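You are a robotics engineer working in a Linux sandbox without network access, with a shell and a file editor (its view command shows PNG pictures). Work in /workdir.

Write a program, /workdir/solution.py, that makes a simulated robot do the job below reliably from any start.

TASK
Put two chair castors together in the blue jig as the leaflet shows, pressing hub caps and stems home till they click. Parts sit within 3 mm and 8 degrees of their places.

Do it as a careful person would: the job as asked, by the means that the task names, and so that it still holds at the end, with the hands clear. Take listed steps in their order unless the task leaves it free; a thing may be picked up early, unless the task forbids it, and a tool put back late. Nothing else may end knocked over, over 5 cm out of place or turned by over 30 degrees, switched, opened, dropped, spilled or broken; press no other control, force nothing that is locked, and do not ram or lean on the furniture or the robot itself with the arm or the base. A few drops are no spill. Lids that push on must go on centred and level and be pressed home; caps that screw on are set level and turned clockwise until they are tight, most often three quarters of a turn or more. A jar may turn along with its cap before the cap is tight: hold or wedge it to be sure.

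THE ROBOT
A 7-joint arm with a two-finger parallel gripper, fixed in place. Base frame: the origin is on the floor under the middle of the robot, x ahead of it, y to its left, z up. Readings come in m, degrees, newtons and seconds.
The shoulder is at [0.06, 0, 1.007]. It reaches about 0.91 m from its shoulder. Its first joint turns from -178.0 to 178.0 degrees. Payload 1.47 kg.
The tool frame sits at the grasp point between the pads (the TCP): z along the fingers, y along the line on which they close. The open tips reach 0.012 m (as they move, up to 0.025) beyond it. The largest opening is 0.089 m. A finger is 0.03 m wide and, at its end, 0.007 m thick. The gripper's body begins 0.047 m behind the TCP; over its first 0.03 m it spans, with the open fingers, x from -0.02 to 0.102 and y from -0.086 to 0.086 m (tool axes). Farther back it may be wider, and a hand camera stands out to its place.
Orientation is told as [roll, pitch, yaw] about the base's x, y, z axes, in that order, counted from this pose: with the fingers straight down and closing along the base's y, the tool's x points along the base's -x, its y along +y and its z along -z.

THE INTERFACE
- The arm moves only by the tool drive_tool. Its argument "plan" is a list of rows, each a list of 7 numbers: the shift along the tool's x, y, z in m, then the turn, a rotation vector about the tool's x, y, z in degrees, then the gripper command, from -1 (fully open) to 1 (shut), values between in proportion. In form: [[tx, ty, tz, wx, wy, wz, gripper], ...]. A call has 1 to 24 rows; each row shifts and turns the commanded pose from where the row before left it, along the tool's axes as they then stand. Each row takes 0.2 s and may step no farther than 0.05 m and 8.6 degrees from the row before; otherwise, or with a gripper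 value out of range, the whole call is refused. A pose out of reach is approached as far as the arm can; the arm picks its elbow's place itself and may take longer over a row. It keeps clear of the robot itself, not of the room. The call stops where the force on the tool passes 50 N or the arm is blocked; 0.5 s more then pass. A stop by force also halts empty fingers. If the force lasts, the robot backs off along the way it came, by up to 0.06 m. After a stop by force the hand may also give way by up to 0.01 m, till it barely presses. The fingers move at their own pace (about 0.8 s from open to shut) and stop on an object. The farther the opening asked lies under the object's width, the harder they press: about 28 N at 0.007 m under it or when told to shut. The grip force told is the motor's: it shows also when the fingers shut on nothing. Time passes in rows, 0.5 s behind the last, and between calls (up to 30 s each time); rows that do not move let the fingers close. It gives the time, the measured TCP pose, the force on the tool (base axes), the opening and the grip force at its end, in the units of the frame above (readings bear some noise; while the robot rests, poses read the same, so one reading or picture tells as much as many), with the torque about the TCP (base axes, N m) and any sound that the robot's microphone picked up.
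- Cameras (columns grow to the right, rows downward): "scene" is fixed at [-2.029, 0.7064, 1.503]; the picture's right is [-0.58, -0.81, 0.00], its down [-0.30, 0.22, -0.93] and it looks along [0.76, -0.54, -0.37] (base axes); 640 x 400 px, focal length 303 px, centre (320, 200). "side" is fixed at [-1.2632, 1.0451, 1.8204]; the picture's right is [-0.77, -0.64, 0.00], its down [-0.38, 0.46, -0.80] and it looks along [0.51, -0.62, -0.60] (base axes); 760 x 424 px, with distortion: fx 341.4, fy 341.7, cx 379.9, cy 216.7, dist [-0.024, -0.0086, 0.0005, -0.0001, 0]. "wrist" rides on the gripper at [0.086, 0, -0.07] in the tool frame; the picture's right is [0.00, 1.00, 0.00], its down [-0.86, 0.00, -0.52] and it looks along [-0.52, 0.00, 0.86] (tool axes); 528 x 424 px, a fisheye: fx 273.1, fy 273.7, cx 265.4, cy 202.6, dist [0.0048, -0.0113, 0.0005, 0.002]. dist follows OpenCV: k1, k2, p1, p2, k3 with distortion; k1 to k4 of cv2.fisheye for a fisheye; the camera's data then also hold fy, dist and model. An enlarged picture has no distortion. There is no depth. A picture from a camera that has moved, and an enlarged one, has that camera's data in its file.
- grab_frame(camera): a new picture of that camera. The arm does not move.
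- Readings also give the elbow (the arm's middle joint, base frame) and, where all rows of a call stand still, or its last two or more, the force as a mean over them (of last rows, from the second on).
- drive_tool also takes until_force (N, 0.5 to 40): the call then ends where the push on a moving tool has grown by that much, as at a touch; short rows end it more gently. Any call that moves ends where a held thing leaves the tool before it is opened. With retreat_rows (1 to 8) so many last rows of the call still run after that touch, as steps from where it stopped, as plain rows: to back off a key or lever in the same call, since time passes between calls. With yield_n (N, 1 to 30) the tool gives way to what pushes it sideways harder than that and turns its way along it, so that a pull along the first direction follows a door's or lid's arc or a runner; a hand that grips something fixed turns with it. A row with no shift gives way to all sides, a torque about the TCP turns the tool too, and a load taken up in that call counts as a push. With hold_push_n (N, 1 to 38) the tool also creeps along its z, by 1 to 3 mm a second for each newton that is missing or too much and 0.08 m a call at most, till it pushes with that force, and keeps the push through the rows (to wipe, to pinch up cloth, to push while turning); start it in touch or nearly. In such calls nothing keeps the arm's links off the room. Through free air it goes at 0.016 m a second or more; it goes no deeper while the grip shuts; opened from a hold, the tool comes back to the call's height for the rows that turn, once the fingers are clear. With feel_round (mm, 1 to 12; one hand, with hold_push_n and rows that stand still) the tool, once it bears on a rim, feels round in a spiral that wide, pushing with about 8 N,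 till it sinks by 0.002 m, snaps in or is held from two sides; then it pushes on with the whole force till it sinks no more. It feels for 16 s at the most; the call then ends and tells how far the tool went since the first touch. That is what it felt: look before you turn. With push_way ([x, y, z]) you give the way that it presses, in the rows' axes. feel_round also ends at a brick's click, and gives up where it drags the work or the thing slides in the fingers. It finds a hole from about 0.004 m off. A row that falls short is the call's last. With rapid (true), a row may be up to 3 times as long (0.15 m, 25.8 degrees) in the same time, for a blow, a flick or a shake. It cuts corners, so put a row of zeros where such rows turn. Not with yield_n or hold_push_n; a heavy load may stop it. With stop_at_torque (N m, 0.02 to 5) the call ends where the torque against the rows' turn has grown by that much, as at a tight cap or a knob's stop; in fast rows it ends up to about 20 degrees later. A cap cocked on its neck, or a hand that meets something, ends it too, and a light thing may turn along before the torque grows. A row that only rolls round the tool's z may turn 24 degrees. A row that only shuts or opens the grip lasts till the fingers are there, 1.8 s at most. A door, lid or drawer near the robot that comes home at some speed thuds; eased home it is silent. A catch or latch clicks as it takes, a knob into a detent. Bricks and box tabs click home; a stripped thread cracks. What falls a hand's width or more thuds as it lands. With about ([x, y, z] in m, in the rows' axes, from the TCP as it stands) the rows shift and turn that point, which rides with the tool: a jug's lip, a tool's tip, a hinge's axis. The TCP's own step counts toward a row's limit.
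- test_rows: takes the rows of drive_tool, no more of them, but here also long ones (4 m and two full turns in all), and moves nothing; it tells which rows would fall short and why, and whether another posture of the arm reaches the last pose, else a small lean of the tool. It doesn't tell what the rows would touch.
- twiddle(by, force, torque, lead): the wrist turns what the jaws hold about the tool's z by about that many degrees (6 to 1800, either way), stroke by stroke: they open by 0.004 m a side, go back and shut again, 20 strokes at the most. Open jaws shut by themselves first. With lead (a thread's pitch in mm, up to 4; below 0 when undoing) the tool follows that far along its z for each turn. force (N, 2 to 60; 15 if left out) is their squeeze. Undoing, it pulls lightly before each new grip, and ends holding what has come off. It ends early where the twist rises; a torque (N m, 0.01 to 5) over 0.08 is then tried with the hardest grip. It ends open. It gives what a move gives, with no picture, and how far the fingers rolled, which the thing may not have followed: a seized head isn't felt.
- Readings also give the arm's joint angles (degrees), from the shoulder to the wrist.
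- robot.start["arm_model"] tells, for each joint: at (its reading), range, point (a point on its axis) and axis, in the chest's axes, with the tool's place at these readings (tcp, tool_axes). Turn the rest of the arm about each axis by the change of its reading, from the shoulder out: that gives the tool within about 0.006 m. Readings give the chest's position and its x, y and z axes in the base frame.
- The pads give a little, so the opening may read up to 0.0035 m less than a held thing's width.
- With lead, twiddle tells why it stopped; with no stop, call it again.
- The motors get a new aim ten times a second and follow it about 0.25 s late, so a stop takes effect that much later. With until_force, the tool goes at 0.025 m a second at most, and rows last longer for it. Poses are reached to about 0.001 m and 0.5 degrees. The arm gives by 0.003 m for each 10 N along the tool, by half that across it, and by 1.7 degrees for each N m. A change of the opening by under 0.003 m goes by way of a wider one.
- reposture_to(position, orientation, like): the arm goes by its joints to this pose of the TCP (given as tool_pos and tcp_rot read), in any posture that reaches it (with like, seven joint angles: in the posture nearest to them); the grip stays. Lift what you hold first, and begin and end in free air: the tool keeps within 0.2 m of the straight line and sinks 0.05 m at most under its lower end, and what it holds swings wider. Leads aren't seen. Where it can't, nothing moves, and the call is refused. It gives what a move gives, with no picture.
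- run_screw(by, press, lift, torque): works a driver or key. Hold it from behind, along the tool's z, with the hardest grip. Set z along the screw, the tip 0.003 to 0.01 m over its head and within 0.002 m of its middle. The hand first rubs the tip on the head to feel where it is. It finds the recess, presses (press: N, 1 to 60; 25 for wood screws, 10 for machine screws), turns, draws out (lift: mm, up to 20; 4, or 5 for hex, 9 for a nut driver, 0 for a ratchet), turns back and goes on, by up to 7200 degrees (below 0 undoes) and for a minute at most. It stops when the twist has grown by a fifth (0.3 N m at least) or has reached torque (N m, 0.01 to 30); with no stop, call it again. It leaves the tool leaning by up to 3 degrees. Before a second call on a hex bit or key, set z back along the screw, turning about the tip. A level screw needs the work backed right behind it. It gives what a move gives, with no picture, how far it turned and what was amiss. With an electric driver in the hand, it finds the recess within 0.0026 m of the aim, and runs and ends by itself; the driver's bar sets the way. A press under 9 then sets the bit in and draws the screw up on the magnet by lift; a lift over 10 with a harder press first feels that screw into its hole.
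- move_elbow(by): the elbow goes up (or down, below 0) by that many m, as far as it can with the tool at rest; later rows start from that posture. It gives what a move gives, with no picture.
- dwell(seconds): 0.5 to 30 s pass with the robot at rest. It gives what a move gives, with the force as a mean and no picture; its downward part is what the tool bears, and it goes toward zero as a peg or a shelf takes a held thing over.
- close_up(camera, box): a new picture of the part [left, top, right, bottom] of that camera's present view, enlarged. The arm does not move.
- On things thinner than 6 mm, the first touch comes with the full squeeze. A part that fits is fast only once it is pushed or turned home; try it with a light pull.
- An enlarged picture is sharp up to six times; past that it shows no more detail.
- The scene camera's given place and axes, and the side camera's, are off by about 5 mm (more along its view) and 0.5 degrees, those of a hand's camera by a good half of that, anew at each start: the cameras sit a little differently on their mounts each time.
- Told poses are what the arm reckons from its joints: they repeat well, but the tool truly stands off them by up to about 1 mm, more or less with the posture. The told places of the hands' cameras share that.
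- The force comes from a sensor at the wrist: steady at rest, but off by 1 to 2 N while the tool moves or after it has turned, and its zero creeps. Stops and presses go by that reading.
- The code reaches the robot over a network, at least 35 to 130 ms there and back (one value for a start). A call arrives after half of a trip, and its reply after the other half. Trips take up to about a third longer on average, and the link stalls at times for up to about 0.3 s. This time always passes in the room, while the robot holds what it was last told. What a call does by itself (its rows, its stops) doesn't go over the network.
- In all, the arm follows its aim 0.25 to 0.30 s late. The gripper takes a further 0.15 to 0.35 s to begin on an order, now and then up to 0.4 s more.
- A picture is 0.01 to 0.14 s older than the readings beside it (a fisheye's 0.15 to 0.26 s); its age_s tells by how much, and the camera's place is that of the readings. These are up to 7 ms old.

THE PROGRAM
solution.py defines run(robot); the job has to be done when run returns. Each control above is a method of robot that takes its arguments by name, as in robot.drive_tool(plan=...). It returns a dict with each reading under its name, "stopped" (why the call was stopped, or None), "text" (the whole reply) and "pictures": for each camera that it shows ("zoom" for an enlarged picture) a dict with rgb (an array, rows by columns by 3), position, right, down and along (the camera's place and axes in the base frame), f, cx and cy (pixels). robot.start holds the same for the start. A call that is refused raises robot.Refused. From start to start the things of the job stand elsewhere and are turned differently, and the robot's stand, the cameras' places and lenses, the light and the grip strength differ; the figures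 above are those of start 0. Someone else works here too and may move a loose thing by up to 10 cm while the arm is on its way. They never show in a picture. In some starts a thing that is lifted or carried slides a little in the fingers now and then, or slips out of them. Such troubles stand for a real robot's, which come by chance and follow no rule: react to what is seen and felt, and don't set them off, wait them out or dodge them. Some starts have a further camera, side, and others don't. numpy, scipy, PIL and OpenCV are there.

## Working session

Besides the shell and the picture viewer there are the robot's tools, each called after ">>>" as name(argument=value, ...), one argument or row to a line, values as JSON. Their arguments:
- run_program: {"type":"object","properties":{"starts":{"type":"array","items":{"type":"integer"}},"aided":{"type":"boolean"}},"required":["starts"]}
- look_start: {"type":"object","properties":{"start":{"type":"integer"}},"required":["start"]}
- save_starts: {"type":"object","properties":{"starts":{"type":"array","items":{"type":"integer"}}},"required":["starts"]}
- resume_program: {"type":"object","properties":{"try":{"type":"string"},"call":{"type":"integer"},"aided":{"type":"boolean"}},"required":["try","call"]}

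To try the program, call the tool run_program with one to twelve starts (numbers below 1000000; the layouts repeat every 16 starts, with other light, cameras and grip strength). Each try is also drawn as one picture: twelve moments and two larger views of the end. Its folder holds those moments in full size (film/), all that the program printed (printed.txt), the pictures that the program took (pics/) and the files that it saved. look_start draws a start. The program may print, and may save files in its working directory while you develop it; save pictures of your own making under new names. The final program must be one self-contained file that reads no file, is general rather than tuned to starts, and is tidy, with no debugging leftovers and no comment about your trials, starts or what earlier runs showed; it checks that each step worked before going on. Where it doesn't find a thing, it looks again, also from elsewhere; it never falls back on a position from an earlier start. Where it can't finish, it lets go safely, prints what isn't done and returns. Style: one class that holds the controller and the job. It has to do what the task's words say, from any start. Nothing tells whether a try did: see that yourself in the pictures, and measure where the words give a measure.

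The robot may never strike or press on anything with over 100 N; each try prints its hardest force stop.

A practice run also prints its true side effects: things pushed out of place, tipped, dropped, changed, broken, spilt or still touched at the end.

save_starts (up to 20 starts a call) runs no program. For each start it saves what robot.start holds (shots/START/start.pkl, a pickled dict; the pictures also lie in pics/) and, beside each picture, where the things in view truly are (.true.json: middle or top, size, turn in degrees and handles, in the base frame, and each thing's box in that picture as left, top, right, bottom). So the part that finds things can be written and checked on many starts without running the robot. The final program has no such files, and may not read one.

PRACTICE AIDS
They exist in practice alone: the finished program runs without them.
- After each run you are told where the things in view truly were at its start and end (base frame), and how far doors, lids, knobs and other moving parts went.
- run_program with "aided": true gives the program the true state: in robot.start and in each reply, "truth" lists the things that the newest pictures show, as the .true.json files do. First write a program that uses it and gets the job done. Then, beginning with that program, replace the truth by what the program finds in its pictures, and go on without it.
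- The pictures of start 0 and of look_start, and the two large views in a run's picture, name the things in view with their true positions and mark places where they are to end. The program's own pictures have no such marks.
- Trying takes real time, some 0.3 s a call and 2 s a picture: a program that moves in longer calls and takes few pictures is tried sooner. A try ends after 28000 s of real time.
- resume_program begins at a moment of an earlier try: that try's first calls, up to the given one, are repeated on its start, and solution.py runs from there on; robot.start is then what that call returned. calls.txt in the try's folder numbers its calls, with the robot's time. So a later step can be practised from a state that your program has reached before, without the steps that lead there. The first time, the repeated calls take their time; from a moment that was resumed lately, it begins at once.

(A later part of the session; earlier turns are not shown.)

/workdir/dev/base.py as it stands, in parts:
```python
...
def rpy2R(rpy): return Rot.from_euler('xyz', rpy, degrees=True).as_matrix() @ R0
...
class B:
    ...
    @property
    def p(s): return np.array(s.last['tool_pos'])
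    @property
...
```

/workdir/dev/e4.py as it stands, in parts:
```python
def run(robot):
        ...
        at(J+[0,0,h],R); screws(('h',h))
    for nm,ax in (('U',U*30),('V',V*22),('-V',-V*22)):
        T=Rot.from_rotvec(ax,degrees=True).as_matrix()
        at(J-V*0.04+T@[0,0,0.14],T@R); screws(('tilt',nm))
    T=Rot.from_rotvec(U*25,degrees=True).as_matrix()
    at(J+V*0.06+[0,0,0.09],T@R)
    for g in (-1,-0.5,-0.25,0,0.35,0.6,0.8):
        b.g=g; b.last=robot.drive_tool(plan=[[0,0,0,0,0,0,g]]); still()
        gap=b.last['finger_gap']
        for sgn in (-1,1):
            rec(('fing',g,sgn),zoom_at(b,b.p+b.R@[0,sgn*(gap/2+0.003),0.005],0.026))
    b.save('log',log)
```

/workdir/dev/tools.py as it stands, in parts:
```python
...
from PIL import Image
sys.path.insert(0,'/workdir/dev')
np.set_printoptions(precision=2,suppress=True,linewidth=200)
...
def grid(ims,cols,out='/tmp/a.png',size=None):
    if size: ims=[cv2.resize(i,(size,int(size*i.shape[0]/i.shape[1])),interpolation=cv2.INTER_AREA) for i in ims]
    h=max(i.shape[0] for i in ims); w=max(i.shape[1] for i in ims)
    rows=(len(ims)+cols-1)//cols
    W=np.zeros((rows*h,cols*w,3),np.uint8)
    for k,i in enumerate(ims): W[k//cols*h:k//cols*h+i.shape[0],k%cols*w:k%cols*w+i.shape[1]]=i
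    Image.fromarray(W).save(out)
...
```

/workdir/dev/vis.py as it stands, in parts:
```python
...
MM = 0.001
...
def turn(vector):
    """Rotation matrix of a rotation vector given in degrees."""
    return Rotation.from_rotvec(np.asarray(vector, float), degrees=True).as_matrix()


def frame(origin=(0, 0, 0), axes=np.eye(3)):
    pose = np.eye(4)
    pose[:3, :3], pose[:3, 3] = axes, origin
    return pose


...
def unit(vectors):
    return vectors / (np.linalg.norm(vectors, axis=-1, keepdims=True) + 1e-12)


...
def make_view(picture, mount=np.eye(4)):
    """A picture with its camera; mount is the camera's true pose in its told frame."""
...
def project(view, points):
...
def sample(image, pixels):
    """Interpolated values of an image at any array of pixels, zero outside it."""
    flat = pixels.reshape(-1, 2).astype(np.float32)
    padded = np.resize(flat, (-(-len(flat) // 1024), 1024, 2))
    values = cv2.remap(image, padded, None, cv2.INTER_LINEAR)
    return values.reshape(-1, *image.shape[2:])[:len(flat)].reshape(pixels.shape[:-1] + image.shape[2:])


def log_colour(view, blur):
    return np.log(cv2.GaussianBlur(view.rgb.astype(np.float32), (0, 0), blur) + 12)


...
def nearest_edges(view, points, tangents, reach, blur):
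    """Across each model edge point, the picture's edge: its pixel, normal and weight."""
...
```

View /tmp/a.png

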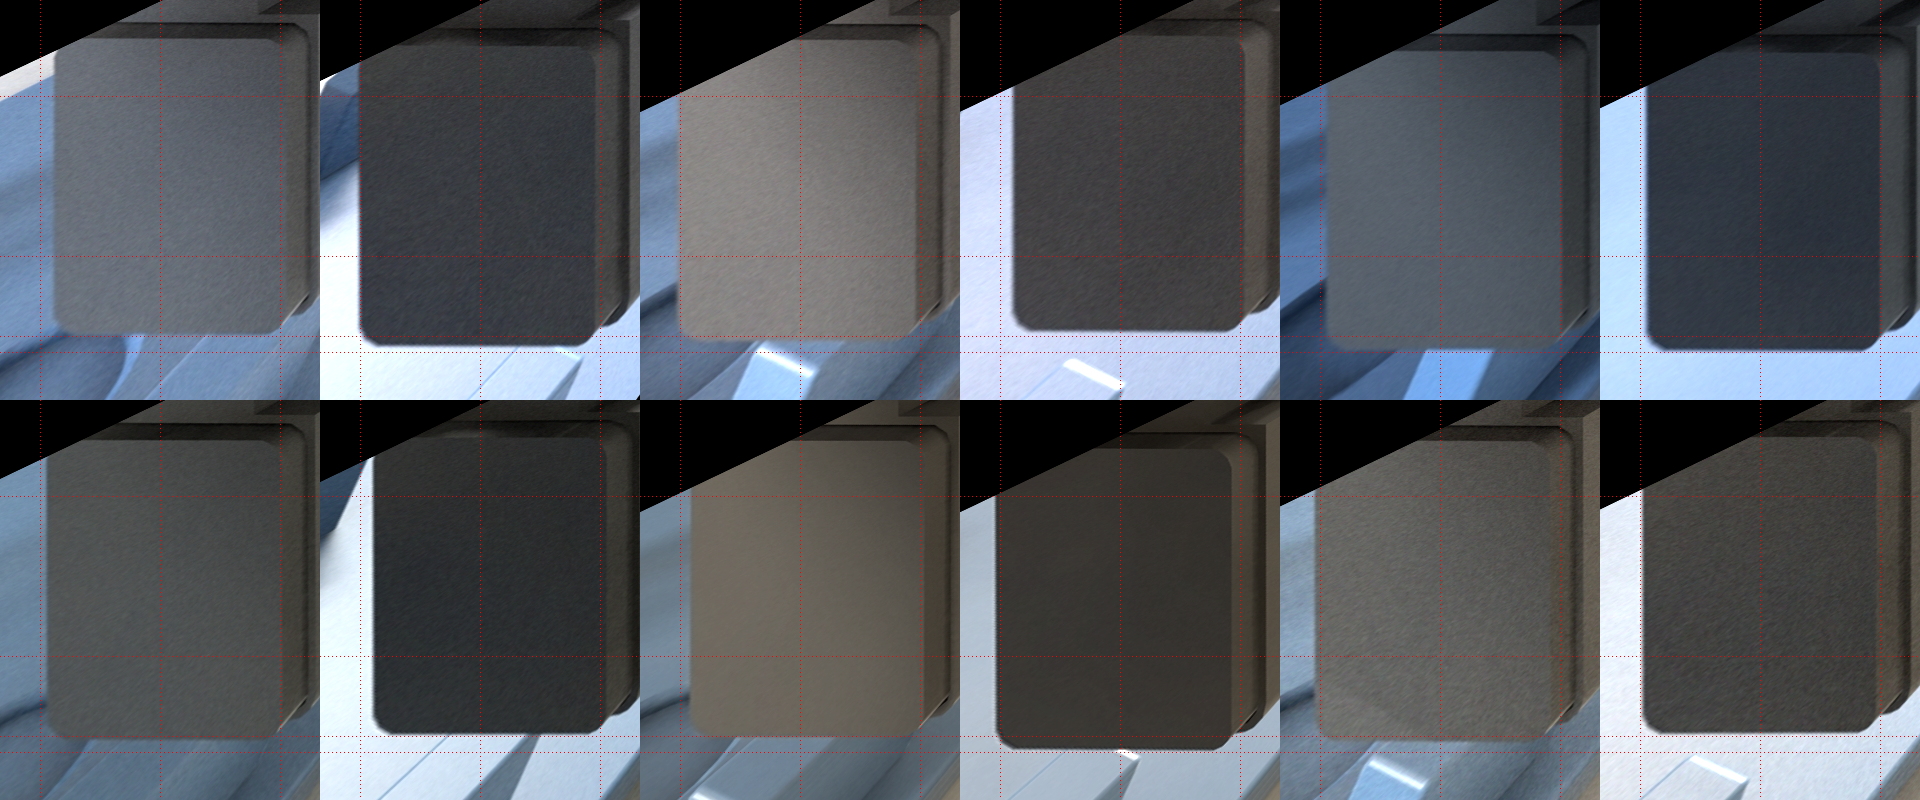

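```bash
cd /workdir; cat > /tmp/t8.py <<'E'
import sys; sys.path.insert(0,'/workdir/dev')
from tools import *
from vis import *
import vis
from base import rpy2R
CAL=pickle.load(open('dev/cal.pkl','rb'))
# nominal mount: fit told = T*M + world offset per start
A=[];b=[];Rs=[]
for n,s in enumerate(CAL):
    log=pickle.load(open(f'runs/006_start{s}/log.pkl','rb'))
    for e in log[:36:4]:
        R=rpy2R(e['st']['tcp_rot']); v=make_view(e['pic'])
        row=np.zeros((3,3+18)); row[:,:3]=R; row[:,3+3*n:6+3*n]=np.eye(3); A.append(row); b.append(v.told[:3,3]-e['st']['tool_pos']); Rs.append(R.T@v.told[:3,:3])
A=np.vstack(A);b=np.concatenate(b); x=np.linalg.lstsq(A,b,rcond=None)[0]; print(x/MM,(A@x-b).std()/MM)
Rm=Rotation.from_matrix(Rs).mean(); print(Rm.as_euler('xyz',degrees=True))
M=frame([0.0862,0,-0.0702],Rotation.from_euler('xyz',[-31.15,0,90],degrees=True).as_matrix())
def edge(prof,g,lo,hi):
    d=np.abs(np.gradient(cv2.GaussianBlur(prof[:,None].astype(np.float32),(0,0),1)[:,0],axis=0)).sum(-1) if prof.ndim>1 else None
    d[(g<lo)|(g>hi)]=0; return g[d.argmax()]
for s in CAL:
    log=pickle.load(open(f'runs/006_start{s}/log.pkl','rb'))
    out=[]
    for e in log:
        if e['tag'][0]!='fing' or e['tag'][1]>0.4: continue
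        v=make_view(e['pic']); v.pose=M@CAL[s][0]; gap=e['st']['finger_gap']; sg=e['tag'][2]
        gx=np.arange(-20,20,0.05); gz=np.arange(-32,30,0.05)
        P=np.stack(np.broadcast_arrays(gx[None,:],sg*gap/2/MM,gz[:,None]),-1)*MM
        im=sample(log_colour(v,0.7),project(v,P))
        zt=10+13*np.sqrt(max(0,1-(gap/0.0888)**2))**1.0
        tip=edge(im[:,(abs(gx)<8)].mean(1),gz,8,26)
        band=im[(gz>tip-20)&(gz<tip-6)].mean(0)
        out.append((gap/MM,edge(band,gx,-19,-10),edge(band,gx,12,16),tip))
    o=np.array(out); print(s); 
    for k in range(0,len(o),2): print('   gap %.1f far %s near %s tip %s'%(o[k,0],o[k:k+2,1],o[k:k+2,2],o[k:k+2,3]))
E
python3 /tmp/t8.py
```

```text
[ 86.24   0.02 -69.98  -0.6    0.92   0.36   0.43  -0.54   0.19   0.54   0.39   0.22   0.68   0.63   0.3   -0.62   0.07   0.16  -0.55  -1.     0.29] 0.16198040969173316
[-31.14  -0.01  89.98]
0
   gap 88.7 far [-14.95 -13.9 ] near [14.5  15.05] tip [10.9 10. ]
   gap 66.8 far [-15.1  -13.75] near [14.35 15.2 ] tip [18.25 17.05]
   gap 56.0 far [-15.4 -13.9] near [14.15 15.  ] tip [20.95 19.55]
   gap 43.9 far [-15.1  -13.35] near [14.3 15.4] tip [22.5 20.9]
   gap 28.8 far [-15.2  -12.35] near [14.25 15.95] tip [23.85 21.05]
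4
   gap 88.8 far [-14.   -14.55] near [15.35 14.65] tip [ 9.7 10.1]
   gap 66.8 far [-13.8 -14.5] near [15.45 14.65] tip [16.65 17.3 ]
   gap 56.0 far [-13.95 -14.95] near [15.35 14.35] tip [19.2 20.1]
   gap 44.0 far [-13.55 -15.1 ] near [15.65 14.2 ] tip [20.6  21.85]
   gap 28.8 far [-12.75 -14.6 ] near [15.95 14.45] tip [21.1 23. ]
8
   gap 88.8 far [-15.1 -14.6] near [14.5 14.4] tip [11.6  11.45]
   gap 66.8 far [-14.85 -14.45] near [14.6  14.45] tip [18.75 18.55]
   gap 56.0 far [-15.15 -14.75] near [14.4 14.2] tip [21.35 21.15]
   gap 44.0 far [-14.75 -14.75] near [14.7  14.15] tip [22.8 22.7]
   gap 28.8 far [-14.2  -13.85] near [15.15 14.65] tip [23.6 23.5]
1
   gap 88.7 far [-14.9 -14. ] near [14.5 15. ] tip [10.3   9.45]
   gap 66.6 far [-17.9  -13.65] near [14.65 15.25] tip [17.25 16.3 ]
   gap 56.1 far [-15.55 -14.3 ] near [14.05 14.85] tip [20.55 19.25]
   gap 43.9 far [-14.95 -13.65] near [14.35 15.2 ] tip [21.85 20.5 ]
   gap 28.9 far [-15.35 -13.1 ] near [14.05 15.6 ] tip [23.55 21.2 ]
2
   gap 88.8 far [-14.45 -14.65] near [15.   14.55] tip [10.75 10.95]
   gap 66.7 far [-15.35 -14.5 ] near [15.25 14.6 ] tip [17.6  18.05]
   gap 55.9 far [-14.4  -14.85] near [15.05 14.35] tip [20.25 20.8 ]
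   gap 44.9 far [-14.1  -14.95] near [15.3 14.3] tip [21.65 22.55]
   gap 28.8 far [-13.55 -14.85] near [15.8  14.25] tip [22.6  23.85]
14
   gap 88.8 far [-14.55 -14.7 ] near [14.7  14.55] tip [10.45 10.2 ]
   gap 66.9 far [-14.7 -14.7] near [14.55 14.7 ] tip [17.75 17.4 ]
   gap 56.0 far [-14.8  -14.85] near [14.4  14.65] tip [20.3 19.9]
   gap 44.0 far [-14.55 -14.75] near [14.5  14.85] tip [21.9  21.55]
   gap 28.8 far [-14.15 -13.85] near [14.65 15.55] tip [22.8  22.05]
```

```bash
cd /workdir; cat > /tmp/t9.py <<'E'
import sys; sys.path.insert(0,'/workdir/dev')
from tools import *
from vis import *
import vis
CAL=pickle.load(open('dev/cal.pkl','rb'))
M=frame([0.08624,0,-0.0700],Rotation.from_euler('xyz',[-31.14,0,90],degrees=True).as_matrix())
def tipz(gap):
    s=35.465-(88.9-gap)/2; return 12+np.sqrt(55**2-s*s)-42.04
def pads(gap,a=14.6,dz=1.4,L=37.3):
    t=tipz(gap)-dz; P=[];T=[]
    for sg in(-1,1):
        y=sg*gap/2
        for p,q in (((-a,y,t-4),(-a,y,t-L+4)),((a,y,t-4),(a,y,t-L+4)),((-a+4,y,t),(a-4,y,t)),((-a+4,y,t-L),(a-4,y,t-L))):
            p=np.array(p);q=np.array(q); P.append(p+(q-p)*np.linspace(0,1,40)[:,None]); T.append(np.tile(unit(q-p),(40,1)))
    return np.vstack(P)*MM,np.vstack(T)
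res={}
for s in CAL:
    log=pickle.load(open(f'runs/006_start{s}/log.pkl','rb'))
    es=[e for e in log if e['tag'][0]=='fing' and e['tag'][1]==-1]
    views=[make_view(e['pic']) for e in es]; gap=es[0]['st']['finger_gap']/MM
    x=np.r_[CAL[s][0][:3,3]/MM,Rotation.from_matrix(CAL[s][0][:3,:3]).as_rotvec(degrees=True),14.6,1.4,37.3]
    x0=x.copy()
    for free in (9,6):
      if free==6: x[6:]=[14.6,1.4,37.3]
      for reach in (10,6,3,2):
        P,T=pads(gap,*x[6:]); F=[]
        for v in views:
            v.pose=M@frame(x[:3]*MM,turn(x[3:6])); F.append(nearest_edges(v,P,T,reach,1.0))
        def r(y):
            y=np.r_[y,x[free:]]
            P,T=pads(gap,*y[6:]); o=[]
            for v,(px,n,w) in zip(views,F):
                v.pose=M@frame(y[:3]*MM,turn(y[3:6])); o.append(((project(v,P)-px)*n).sum(1)*np.sqrt(w))
            return np.concatenate(o+[(y[7:8]-1.4)*100])
        sol=least_squares(r,x[:free],loss='cauchy',f_scale=0.3*reach); x[:free]=sol.x
      print(s,free,'diff',x[:6]-x0[:6],x[6:],np.median(abs(sol.fun[sol.fun!=0])), [f[2].reshape(8,40).mean(1) for f in F] if free==6 else '')
ims=[]
for s in (14,):
    log=pickle.load(open(f'runs/006_start{s}/log.pkl','rb'))
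    for e in log:
        if e['tag'][0]!='fing' or e['tag'][2]!=1 or e['tag'][1] not in (-1,0,0.6,0.8): continue
        v=make_view(e['pic']); v.pose=M@CAL[s][0]; gap=e['st']['finger_gap']/MM
        gy=np.arange(-5,35,0.1); gz=np.arange(-70,5,0.1)
        P=np.stack(np.broadcast_arrays(16.0,gap/2+gy[None,:],tipz(gap)+gz[:,None]),-1)*MM
        im=np.clip(sample(v.rgb,project(v,P))*2.2,0,255).astype(np.uint8)
        for x in range(0,35,5): im[::5,int((x+5)*10)]=(255,0,0)
        for z in range(-60,1,10): im[int((z+70)*10),::5]=(255,0,0)
        ims.append(im)
grid(ims,4)
E
python3 /tmp/t9.py
```

```text
0 9 diff [ 0.14  0.42  0.05  0.13 -0.15  0.05] [14.62  1.4  37.22] 0.17071764487914812 
0 6 diff [ 0.13  0.5  -0.02  0.16 -0.14  0.05] [14.6  1.4 37.3] 0.18732137333007898 [array([1.  , 0.59, 1.  , 0.97, 0.  , 0.  , 0.  , 0.  ]), array([0.  , 0.  , 0.  , 0.  , 1.  , 0.97, 1.  , 0.79])]
4 9 diff [ 0.77  0.31  0.6   0.12 -0.26  0.11] [14.64  1.4  37.29] 0.14093115549630775 
4 6 diff [ 0.75  0.37  0.58  0.15 -0.25  0.11] [14.6  1.4 37.3] 0.18575186508438832 [array([0.88, 0.88, 1.  , 0.5 , 0.  , 0.  , 0.  , 0.  ]), array([0. , 0. , 0. , 0. , 0.9, 1. , 1. , 0.5])]
8 9 diff [ 0.59  0.52 -1.02  0.02 -0.25  0.12] [14.62  1.4  39.44] 0.1678331353481161 
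8 6 diff [ 0.77  0.79 -1.15  0.16 -0.3   0.17] [14.6  1.4 37.3] 0.16541884526561051 [array([0.97, 0.99, 1.  , 0.75, 0.  , 0.  , 0.  , 0.  ]), array([0.  , 0.  , 0.  , 0.  , 0.95, 1.  , 1.  , 0.72])]
1 9 diff [ 0.14 -0.03  0.59  0.06 -0.14  0.03] [14.6   1.4  37.22] 0.1404035764827302 
1 6 diff [ 0.13  0.05  0.52  0.09 -0.14  0.03] [14.6  1.4 37.3] 0.14785220601691162 [array([1.  , 0.75, 1.  , 0.95, 0.  , 0.  , 0.  , 0.  ]), array([0.  , 0.  , 0.  , 0.  , 1.  , 1.  , 1.  , 0.81])]
2 9 diff [ 0.75  0.55 -0.34  0.11 -0.27  0.13] [14.64  1.4  37.29] 0.10225368862732973 
2 6 diff [ 0.74  0.63 -0.37  0.15 -0.27  0.12] [14.6  1.4 37.3] 0.17752858374587405 [array([0.9 , 0.96, 1.  , 0.57, 0.  , 0.  , 0.  , 0.  ]), array([0.  , 0.  , 0.  , 0.  , 0.9 , 1.  , 1.  , 0.57])]
14 9 diff [ 0.04  0.1   0.08  0.07 -0.05 -0.08] [14.62  1.4  37.27] 0.1283656807149766 
14 6 diff [ 0.03  0.17  0.04  0.11 -0.05 -0.09] [14.6  1.4 37.3] 0.1459208263717568 [array([0.9 , 0.44, 0.99, 0.55, 0.  , 0.  , 0.  , 0.  ]), array([0.  , 0.  , 0.  , 0.  , 0.9 , 0.89, 1.  , 0.53])]
```

View /tmp/a.png

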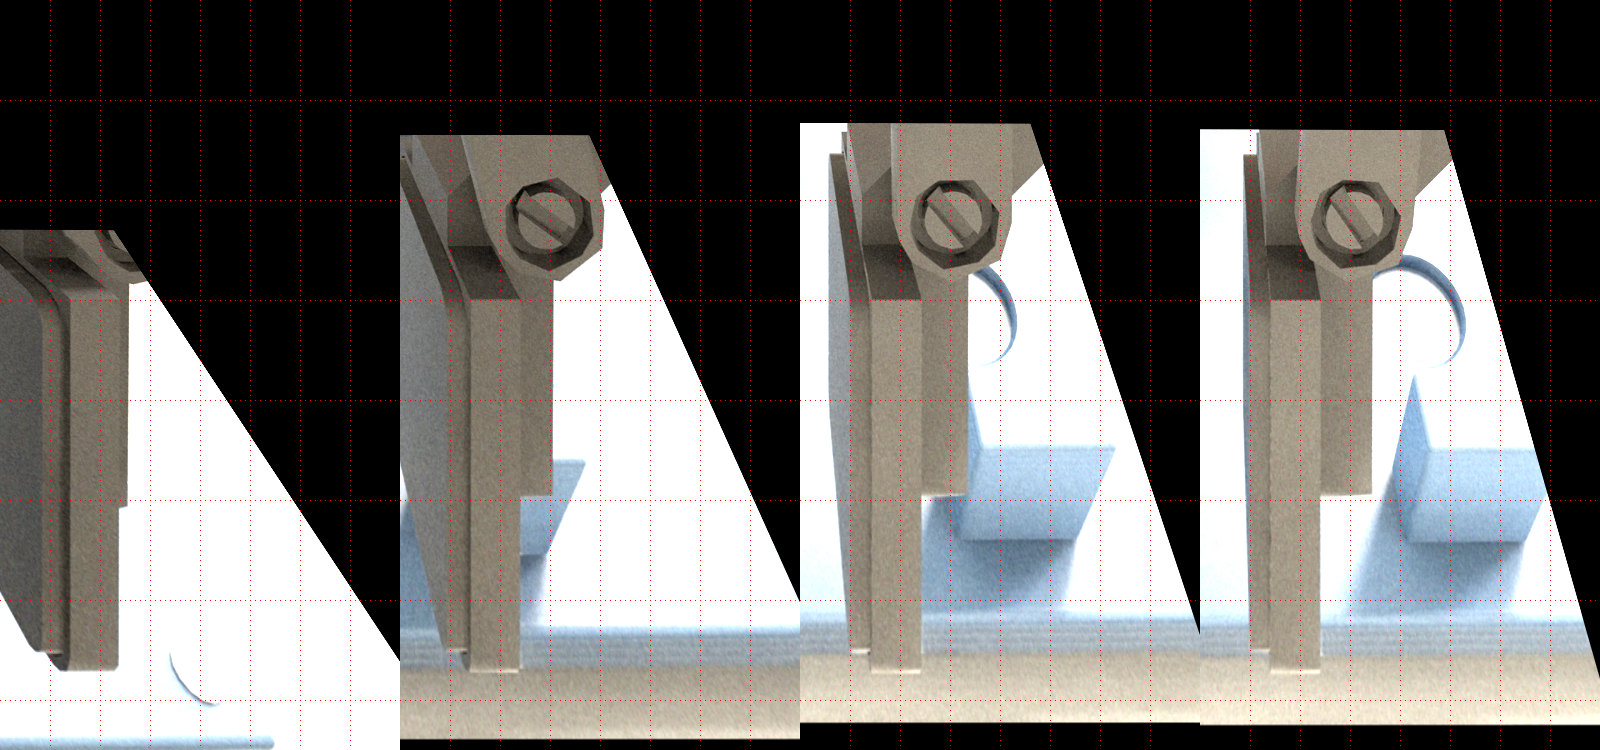

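```bash
cd /workdir; ls; ls dev runs; cat dev/base.py; cat dev/vis.py; cat dev/tools.py
```

```text
dev
pics
runs
shots
solution.py
start0
dev:
base.py
cal.pkl
e1.py
e2.py
e3.py
e4.py
sheet.py
tools.py
v0.py
vis.py

runs:
002_start0
003_start0
005_start0
005_start4
005_start8
006_start0
006_start1
006_start14
006_start2
006_start4
006_start8
import numpy as np, cv2, pickle, time
from scipy.spatial.transform import Rotation as Rot
R0 = np.diag([-1.0, 1.0, -1.0])
def rpy2R(rpy): return Rot.from_euler('xyz', rpy, degrees=True).as_matrix() @ R0
def R2rpy(R): return Rot.from_matrix(R @ R0.T).as_euler('xyz', degrees=True)
U=np.array([1,-1,0])/2**.5; V=np.array([1,1,0])/2**.5; Z=np.array([0,0,1.])
def uv(u,v,z): return u*U+v*V+z*Z
class B:
    def __init__(s, robot):
        s.r=robot; s.last=robot.start; s.g=-1.0; s.n=0
    @property
    def p(s): return np.array(s.last['tool_pos'])
    @property
    def R(s): return rpy2R(s.last['tcp_rot'])
    def rows(s,p,R,g,step=0.045,turn=8.0,p0=None,R0_=None):
        p0=s.p if p0 is None else p0; Ra=s.R if R0_ is None else R0_
        w=Rot.from_matrix(Ra.T@R).as_rotvec(degrees=True)
        n=max(1,int(np.ceil(max(np.linalg.norm(p-p0)/step,np.linalg.norm(w)/turn))))
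        out=[]
        for i in range(n):
            out.append([*(Ra.T@(p-p0)/n),*(w/n),g])
            Ra=Ra@Rot.from_rotvec(w/n,degrees=True).as_matrix()
        return [[float(x) for x in r] for r in out]
    def go(s,p,R,g=None,step=0.045,turn=8.0,**kw):
        if g is not None: s.g=g
        rows=s.rows(np.array(p,float),R,s.g,step,turn)
        for i in range(0,len(rows),24):
            s.last=s.r.drive_tool(plan=rows[i:i+24],**kw)
            if s.last['stopped']: print('STOP',s.last['stopped']); break
        return s.last
    def save(s,name,obj):
        pickle.dump(obj,open(name+'.pkl','wb'))
CAM_T=np.array([0.086,0,-0.07])
def fish_project(pic,P):
    d=np.asarray(P)-pic['position']
    x,y,z=d@pic['right'],d@pic['down'],d@pic['along']
    r=np.hypot(x,y); th=np.arctan2(r,z); k=pic['dist']
    td=th*(1+k[0]*th**2+k[1]*th**4+k[2]*th**6+k[3]*th**8)
    return np.stack([pic['cx']+pic['f']*td*x/r,pic['cy']+pic['fy']*td*y/r],-1)
def cam_of(b):
    R=b.R; w=b.r.start['pictures']['wrist']
    return dict(w,position=b.p+R@CAM_T,right=R@[0,1,0],down=R@[-0.856,0,-0.517],along=R@[-0.517,0,0.856])
def zoom_at(b,P,half):
    c=cam_of(b); uv_=fish_project(c,P); h=max(44,273*half/np.linalg.norm(P-c['position']))
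    box=[max(0,uv_[0]-h),max(0,uv_[1]-h),min(528,uv_[0]+h),min(424,uv_[1]+h)]
    return b.r.close_up(camera='wrist',box=[int(x) for x in box])
def aim(b,P,dist,yaw,elev):
    """camera axis through P, at dist, looking in the direction yaw with elev below horizontal"""
    R=rpy2R([0,-(58.9-elev),0]); R=Rot.from_euler('z',yaw,degrees=True).as_matrix()@R
    al=R@[-0.517,0,0.856]
    return np.asarray(P)-al*dist-R@CAM_T,R
from types import SimpleNamespace

import cv2
import numpy as np
from scipy.optimize import least_squares
from scipy.spatial.transform import Rotation

MM = 0.001
X, Y, Z = np.eye(3)


# ---------------------------------------------------------------- frames

def turn(vector):
    """Rotation matrix of a rotation vector given in degrees."""
    return Rotation.from_rotvec(np.asarray(vector, float), degrees=True).as_matrix()


def frame(origin=(0, 0, 0), axes=np.eye(3)):
    pose = np.eye(4)
    pose[:3, :3], pose[:3, 3] = axes, origin
    return pose


def carry(pose, points):
    return np.asarray(points) @ pose[:3, :3].T + pose[:3, 3]


def unit(vectors):
    return vectors / (np.linalg.norm(vectors, axis=-1, keepdims=True) + 1e-12)


# ---------------------------------------------------------------- solids (sizes in mm)

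def box(low, high):
    low, high = np.array(low) * MM, np.array(high) * MM
    return SimpleNamespace(pose=frame((low + high) / 2), half=(high - low) / 2, profile=None)


def lathe(profile, pose=np.eye(4), arc=None):
    """Solid of revolution about z; profile lists the (radius, z) corners of its section."""
    profile = np.array(profile, float)
    low = np.array([-profile[:, 0].max(), profile[:, 1].min()]) - 1
    size = np.array([profile[:, 0].max(), profile[:, 1].max()]) + 1 - low
    section = np.zeros(np.ceil(size[::-1] * 20).astype(int), np.uint8)
    for mirror in (1, -1):
        corners = np.round((profile * [mirror, 1] - low) * 20).astype(np.int32)
        cv2.fillPoly(section, [corners], 1)
    field = (cv2.distanceTransform(1 - section, cv2.DIST_L2, 5)
             - cv2.distanceTransform(section, cv2.DIST_L2, 5)) * MM / 20
    return SimpleNamespace(pose=pose, profile=profile * MM, field=field, low=low * MM,
                           arc=None if arc is None else np.radians(arc))


def placed(solids, pose):
    return [SimpleNamespace(**{**vars(s), "pose": pose @ s.pose}) for s in solids]


def distance(solids, points):
    """Distance of points from a set of solids, below zero inside them."""
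    nearest = np.full(points.shape[:-1], np.inf)
    for s in solids:
        p = (points - s.pose[:3, 3]) @ s.pose[:3, :3]
        if s.profile is None:
            q = np.abs(p) - s.half
            d = np.linalg.norm(np.maximum(q, 0), axis=-1) + np.minimum(q.max(-1), 0)
        else:
            r = np.hypot(p[..., 0], p[..., 1])
            cell = (np.stack([r, p[..., 2]], -1) - s.low) * 20 / MM
            index = np.clip(np.round(cell), 0, np.array(s.field.shape[::-1]) - 1)
            d = s.field[index[..., 1].astype(int), index[..., 0].astype(int)]
            d = d + np.linalg.norm(cell - index, axis=-1) * MM / 20
            if s.arc is not None:
                beyond = np.abs(np.arctan2(p[..., 1], p[..., 0]) - s.arc.mean()) - np.ptp(s.arc) / 2
                d = np.where(beyond > 0, np.hypot(np.maximum(d, 0), r * beyond), d)
        nearest = np.minimum(nearest, d)
    return nearest


def edges_of(solid, eye, spacing):
    """Points and tangents on a solid's creases and on its outline as seen from eye."""
    lines, points, tangents = [], [], []
    if solid.profile is None:
        for k in range(3):
            for a, b in ((1, 1), (1, -1), (-1, 1), (-1, -1)):
                lines.append([np.roll([end, a, b], k) * solid.half for end in (-1, 1)])
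    else:
        eye = carry(np.linalg.inv(solid.pose), eye)
        first, last = (-np.pi, np.pi) if solid.arc is None else solid.arc
        for (r, z), (r2, z2) in zip(solid.profile, np.roll(solid.profile, -1, 0)):
            if r > 0:
                n = max(8, int(r * (last - first) / spacing))
                a = first + (np.arange(n) + 0.5) / n * (last - first)
                points.append(np.column_stack([r * np.cos(a), r * np.sin(a), np.full(n, z)]))
                tangents.append(np.column_stack([-np.sin(a), np.cos(a), np.zeros(n)]))
            if min(r, r2) > 0 and abs(z2 - z) > 2 * spacing:
                angles = [] if solid.arc is None else list(solid.arc)
                ratio = (r + (eye[2] - z) * (r2 - r) / (z2 - z)) / (np.hypot(*eye[:2]) + 1e-9)
                if abs(ratio) < 1 and z2 > z:
                    both = np.arctan2(eye[1], eye[0]) + np.array([-1, 1]) * np.arccos(ratio)
                    angles += [a for a in (both + np.pi) % (2 * np.pi) - np.pi if first <= a <= last]
                lines += [[np.array([q * np.cos(a), q * np.sin(a), h]) for q, h in ((r, z), (r2, z2))]
                          for a in angles]
    for a, b in lines:
        n = max(1, int(np.linalg.norm(b - a) / spacing))
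        points.append(a + (b - a) * ((np.arange(n) + 0.5) / n)[:, None])
        tangents.append(np.tile(unit(b - a), (n, 1)))
    return carry(solid.pose, np.vstack(points)), np.vstack(tangents) @ solid.pose[:3, :3].T


def visible_edges(solids, eye, spacing, screens=()):
    """The edge points of solids that neither they nor the screens hide from eye."""
    points, tangents = (np.vstack(a) for a in zip(*(edges_of(s, eye, spacing) for s in solids)))
    near = np.r_[0, np.geomspace(0.4 * MM, 70 * MM, 50)]
    rays = points[:, None] + unit(eye - points)[:, None] * near[:, None]
    seen = distance(solids, rays).min(1) > -0.12 * MM
    if screens:
        rays = points[:, None] + unit(eye - points)[:, None] * np.arange(2, 90, 2)[:, None] * MM
        seen &= distance(screens, rays).min(1) > 0
    return points[seen], tangents[seen]


# ---------------------------------------------------------------- pictures

def make_view(picture, mount=np.eye(4)):
    """A picture with its camera; mount is the camera's true pose in its told frame."""
    axes = Rotation.from_matrix(np.column_stack([picture[k] for k in ("right", "down", "along")]))
    told = frame(picture["position"], axes.as_matrix())
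    return SimpleNamespace(
        rgb=picture.get("rgb"), told=told, pose=told @ mount, maps={},
        focal=np.array([picture["f"], picture.get("fy", picture["f"])]),
        centre=np.array([picture["cx"], picture["cy"]]) - 0.5,
        fisheye=picture["dist"] if picture.get("model") == "fisheye" else None)


def project(view, points):
    p = (np.asarray(points) - view.pose[:3, 3]) @ view.pose[:3, :3]
    if view.fisheye is None:
        return p[..., :2] / np.maximum(p[..., 2:], 1e-3) * view.focal + view.centre
    r = np.hypot(p[..., 0], p[..., 1]) + 1e-12
    angle = np.arctan2(r, p[..., 2])
    bent = angle * np.polyval([*view.fisheye[::-1], 1], angle ** 2)
    return p[..., :2] * (bent / r)[..., None] * view.focal + view.centre


def sample(image, pixels):
    """Interpolated values of an image at any array of pixels, zero outside it."""
    flat = pixels.reshape(-1, 2).astype(np.float32)
    padded = np.resize(flat, (-(-len(flat) // 1024), 1024, 2))
    values = cv2.remap(image, padded, None, cv2.INTER_LINEAR)
    return values.reshape(-1, *image.shape[2:])[:len(flat)].reshape(pixels.shape[:-1] + image.shape[2:])


def log_colour(view, blur):
    return np.log(cv2.GaussianBlur(view.rgb.astype(np.float32), (0, 0), blur) + 12)


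def edge_maps(view, blur):
    """Colour gradients, their noise level, and edge directions as doubled angles."""
    if blur not in view.maps:
        image = log_colour(view, blur)
        grey = image.mean(-1, keepdims=True)
        image = np.dstack([grey, (image - grey)[..., ::2]])
        gx, gy = (cv2.Sobel(image, cv2.CV_32F, *d, ksize=1) / 2 for d in ((1, 0), (0, 1)))
        xx, yy, xy = (gx * gx).sum(-1), (gy * gy).sum(-1), (gx * gy).sum(-1)
        noise = max(np.sqrt(np.median(xx + yy)), 0.002 / blur)
        ways = np.dstack([xx - yy, 2 * xy]) / (xx + yy + (3 * noise) ** 2)[..., None]
        view.maps[blur] = SimpleNamespace(gx=gx, gy=gy, noise=noise, ways=ways.astype(np.float32))
    return view.maps[blur]


def normals_at(view, points, tangents):
    pixels = project(view, points)
    along = unit(project(view, points + tangents * 0.1 * MM) - pixels)
    return pixels, np.stack([-along[..., 1], along[..., 0]], -1)


def edge_score(view, points, tangents, shifts, blur):
    """For each shift of the model edges, how well the picture's edges lie along them (-1 to 1)."""
    _, n = normals_at(view, points + shifts.mean(0), tangents)
    doubled = np.column_stack([n[:, 0] ** 2 - n[:, 1] ** 2, 2 * n[:, 0] * n[:, 1]]).astype(np.float32)
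    ways = sample(edge_maps(view, blur).ways, project(view, shifts[:, None] + points))
    return np.einsum("spk,pk->s", ways, doubled) / len(points)


def nearest_edges(view, points, tangents, reach, blur):
    """Across each model edge point, the picture's edge: its pixel, normal and weight."""
    maps = edge_maps(view, blur)
    pixels, normals = normals_at(view, points, tangents)
    steps = np.arange(-reach - 0.5, reach + 0.6, 0.5)
    strip = pixels[:, None] + normals[:, None] * steps[:, None]
    slope = 0
    for aside in (-1.5, 0, 1.5):
        at = strip + (normals[:, ::-1] * [aside, -aside])[:, None]
        slope = slope + (sample(maps.gx, at) * normals[:, None, :1] + sample(maps.gy, at) * normals[:, None, 1:])
    strength = np.linalg.norm(slope, axis=-1) / 3 / maps.noise
    left, mid, right = strength[:, :-2], strength[:, 1:-1], strength[:, 2:]
    merit = np.sqrt(mid) * np.exp(-(steps[1:-1] / reach) ** 2) * ((mid > left) & (mid >= right))
    best = np.arange(len(points)), merit.argmax(1)
    left, mid, right = left[best], mid[best], right[best]
    offset = steps[1:-1][best[1]] + np.clip((left - right) / (left - 2 * mid + right - 1e-9), -1, 1) / 4
    inside = ((pixels > reach + 3) & (pixels < np.array(view.rgb.shape[1::-1]) - reach - 3)).all(1)
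    weight = np.clip((mid - 1.5) / 3, 0, 1) * (merit[best] > 0) * inside
    return pixels + normals * offset[:, None], normals, weight


def nudged(pose, step):
    """A pose shifted (mm) and turned about its own origin (degrees), both in base axes."""
    return frame(pose[:3, 3] + step[:3] * MM, turn(step[3:]) @ pose[:3, :3])


def pixel_size(view, point):
    return np.linalg.norm(point - view.pose[:3, 3]) / view.focal[0]


def model_edges(view, solids, pose, screens=(), spacing=None):
    """A model's edges that show in a view, in the model's own frame."""
    back = np.linalg.inv(pose)
    spacing = spacing or max(0.6 * MM, 3 * pixel_size(view, pose[:3, 3]))
    return visible_edges(solids, carry(back, view.pose[:3, 3]), spacing, placed(screens, back))


def search(view, solids, pose, reach, angles=(0,), screens=(), axes=(X, Y), axis=Z):
    """The best match of a model within reach of a pose, shifted along two axes and turned about one."""
    size = pixel_size(view, pose[:3, 3])
    step = max(size * 1.5, reach / 20)
    blur = round(max(1.0, 0.7 * step / size), 1)
    grid = np.arange(-reach, reach + step / 2, step)
    shifts = (grid[:, None, None] * axes[0] + grid[:, None] * axes[1]).reshape(-1, 3)
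    points, tangents = model_edges(view, solids, pose, screens, max(1.5 * MM, 4 * size))
    best = (-1, pose)
    for angle in angles:
        turned = nudged(pose, np.r_[0, 0, 0, axis * angle])
        scores = edge_score(view, carry(turned, points), tangents @ turned[:3, :3].T, shifts, blur)
        if scores.max() > best[0]:
            best = (scores.max(), frame(shifts[scores.argmax()]) @ turned)
    return best[1]


def refine(views, solids, pose, slack, screens=(), reaches=(6, 4, 2.5, 2)):
    """Fits a model's edges to pictures; slack (mm, degrees) tells how far each freedom may be off.

    Returns the pose and the share of the visible edge points that the pictures bear out."""
    slack, start, step = np.maximum(np.array(slack, float), 1e-3), pose, np.zeros(6)
    edges = [model_edges(view, solids, pose, screens) for view in views]
    for reach in reaches:
        pose = nudged(start, step)
        found = [nearest_edges(view, carry(pose, p), t @ pose[:3, :3].T, reach, 1.0)
                 for view, (p, t) in zip(views, edges)]

        def misses(step):
            moved = nudged(start, step)
            return np.concatenate([((project(view, carry(moved, p)) - pixels) * normals).sum(1)
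                                   for view, (p, _), (pixels, normals, _) in zip(views, edges, found)])

        weight = np.concatenate([f[2] for f in found])
        for _ in range(5):
            miss = misses(step)
            slopes = np.column_stack([(misses(step + d) - miss) / 0.01 for d in np.eye(6) * 0.01])
            w = 0.1 * weight / (1 + (miss / (0.3 * reach)) ** 2) ** 2
            step = step - np.linalg.solve(slopes.T * w @ slopes + np.diag(slack ** -2),
                                          slopes.T @ (w * miss) + step / slack ** 2)
    return nudged(start, step), float(np.mean(weight * (np.abs(misses(step)) < 1.2)))
import pickle,json,sys,time,glob
import numpy as np, cv2
from PIL import Image
sys.path.insert(0,'/workdir/dev')
np.set_printoptions(precision=2,suppress=True,linewidth=200)
U=np.array([1,-1,0])/2**.5; V=np.array([1,1,0])/2**.5
def loadpic(path):
    d=json.load(open(path[:-4]+'.json')); d['rgb']=np.array(Image.open(path).convert('RGB'))
    for k in ('position','right','down','along','dist'):
        if k in d: d[k]=np.array(d[k])
    return d
def grid(ims,cols,out='/tmp/a.png',size=None):
    if size: ims=[cv2.resize(i,(size,int(size*i.shape[0]/i.shape[1])),interpolation=cv2.INTER_AREA) for i in ims]
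    h=max(i.shape[0] for i in ims); w=max(i.shape[1] for i in ims)
    rows=(len(ims)+cols-1)//cols
    W=np.zeros((rows*h,cols*w,3),np.uint8)
    for k,i in enumerate(ims): W[k//cols*h:k//cols*h+i.shape[0],k%cols*w:k%cols*w+i.shape[1]]=i
    Image.fromarray(W).save(out)
def overlay(M,view,items,scale=1.5,gain=1.0,text=None,screens=(),spacing=None):
    im=cv2.resize(np.clip(view.rgb*gain,0,255).astype(np.uint8),None,fx=scale,fy=scale,interpolation=cv2.INTER_CUBIC)
    for solids,pose in items:
        p,t=M.model_edges(view,solids,pose,screens,spacing)
        for q in (M.project(view,M.carry(pose,p))+0.5)*scale-0.5:
            if abs(q).max()<5000: cv2.circle(im,(int(q[0]*16),int(q[1]*16)),10,(0,255,0),-1,cv2.LINE_AA,4)
    im=np.ascontiguousarray(im[::-1,::-1])
    if text: cv2.putText(im,text,(5,18),0,0.55,(255,0,0),2)
    return im
```

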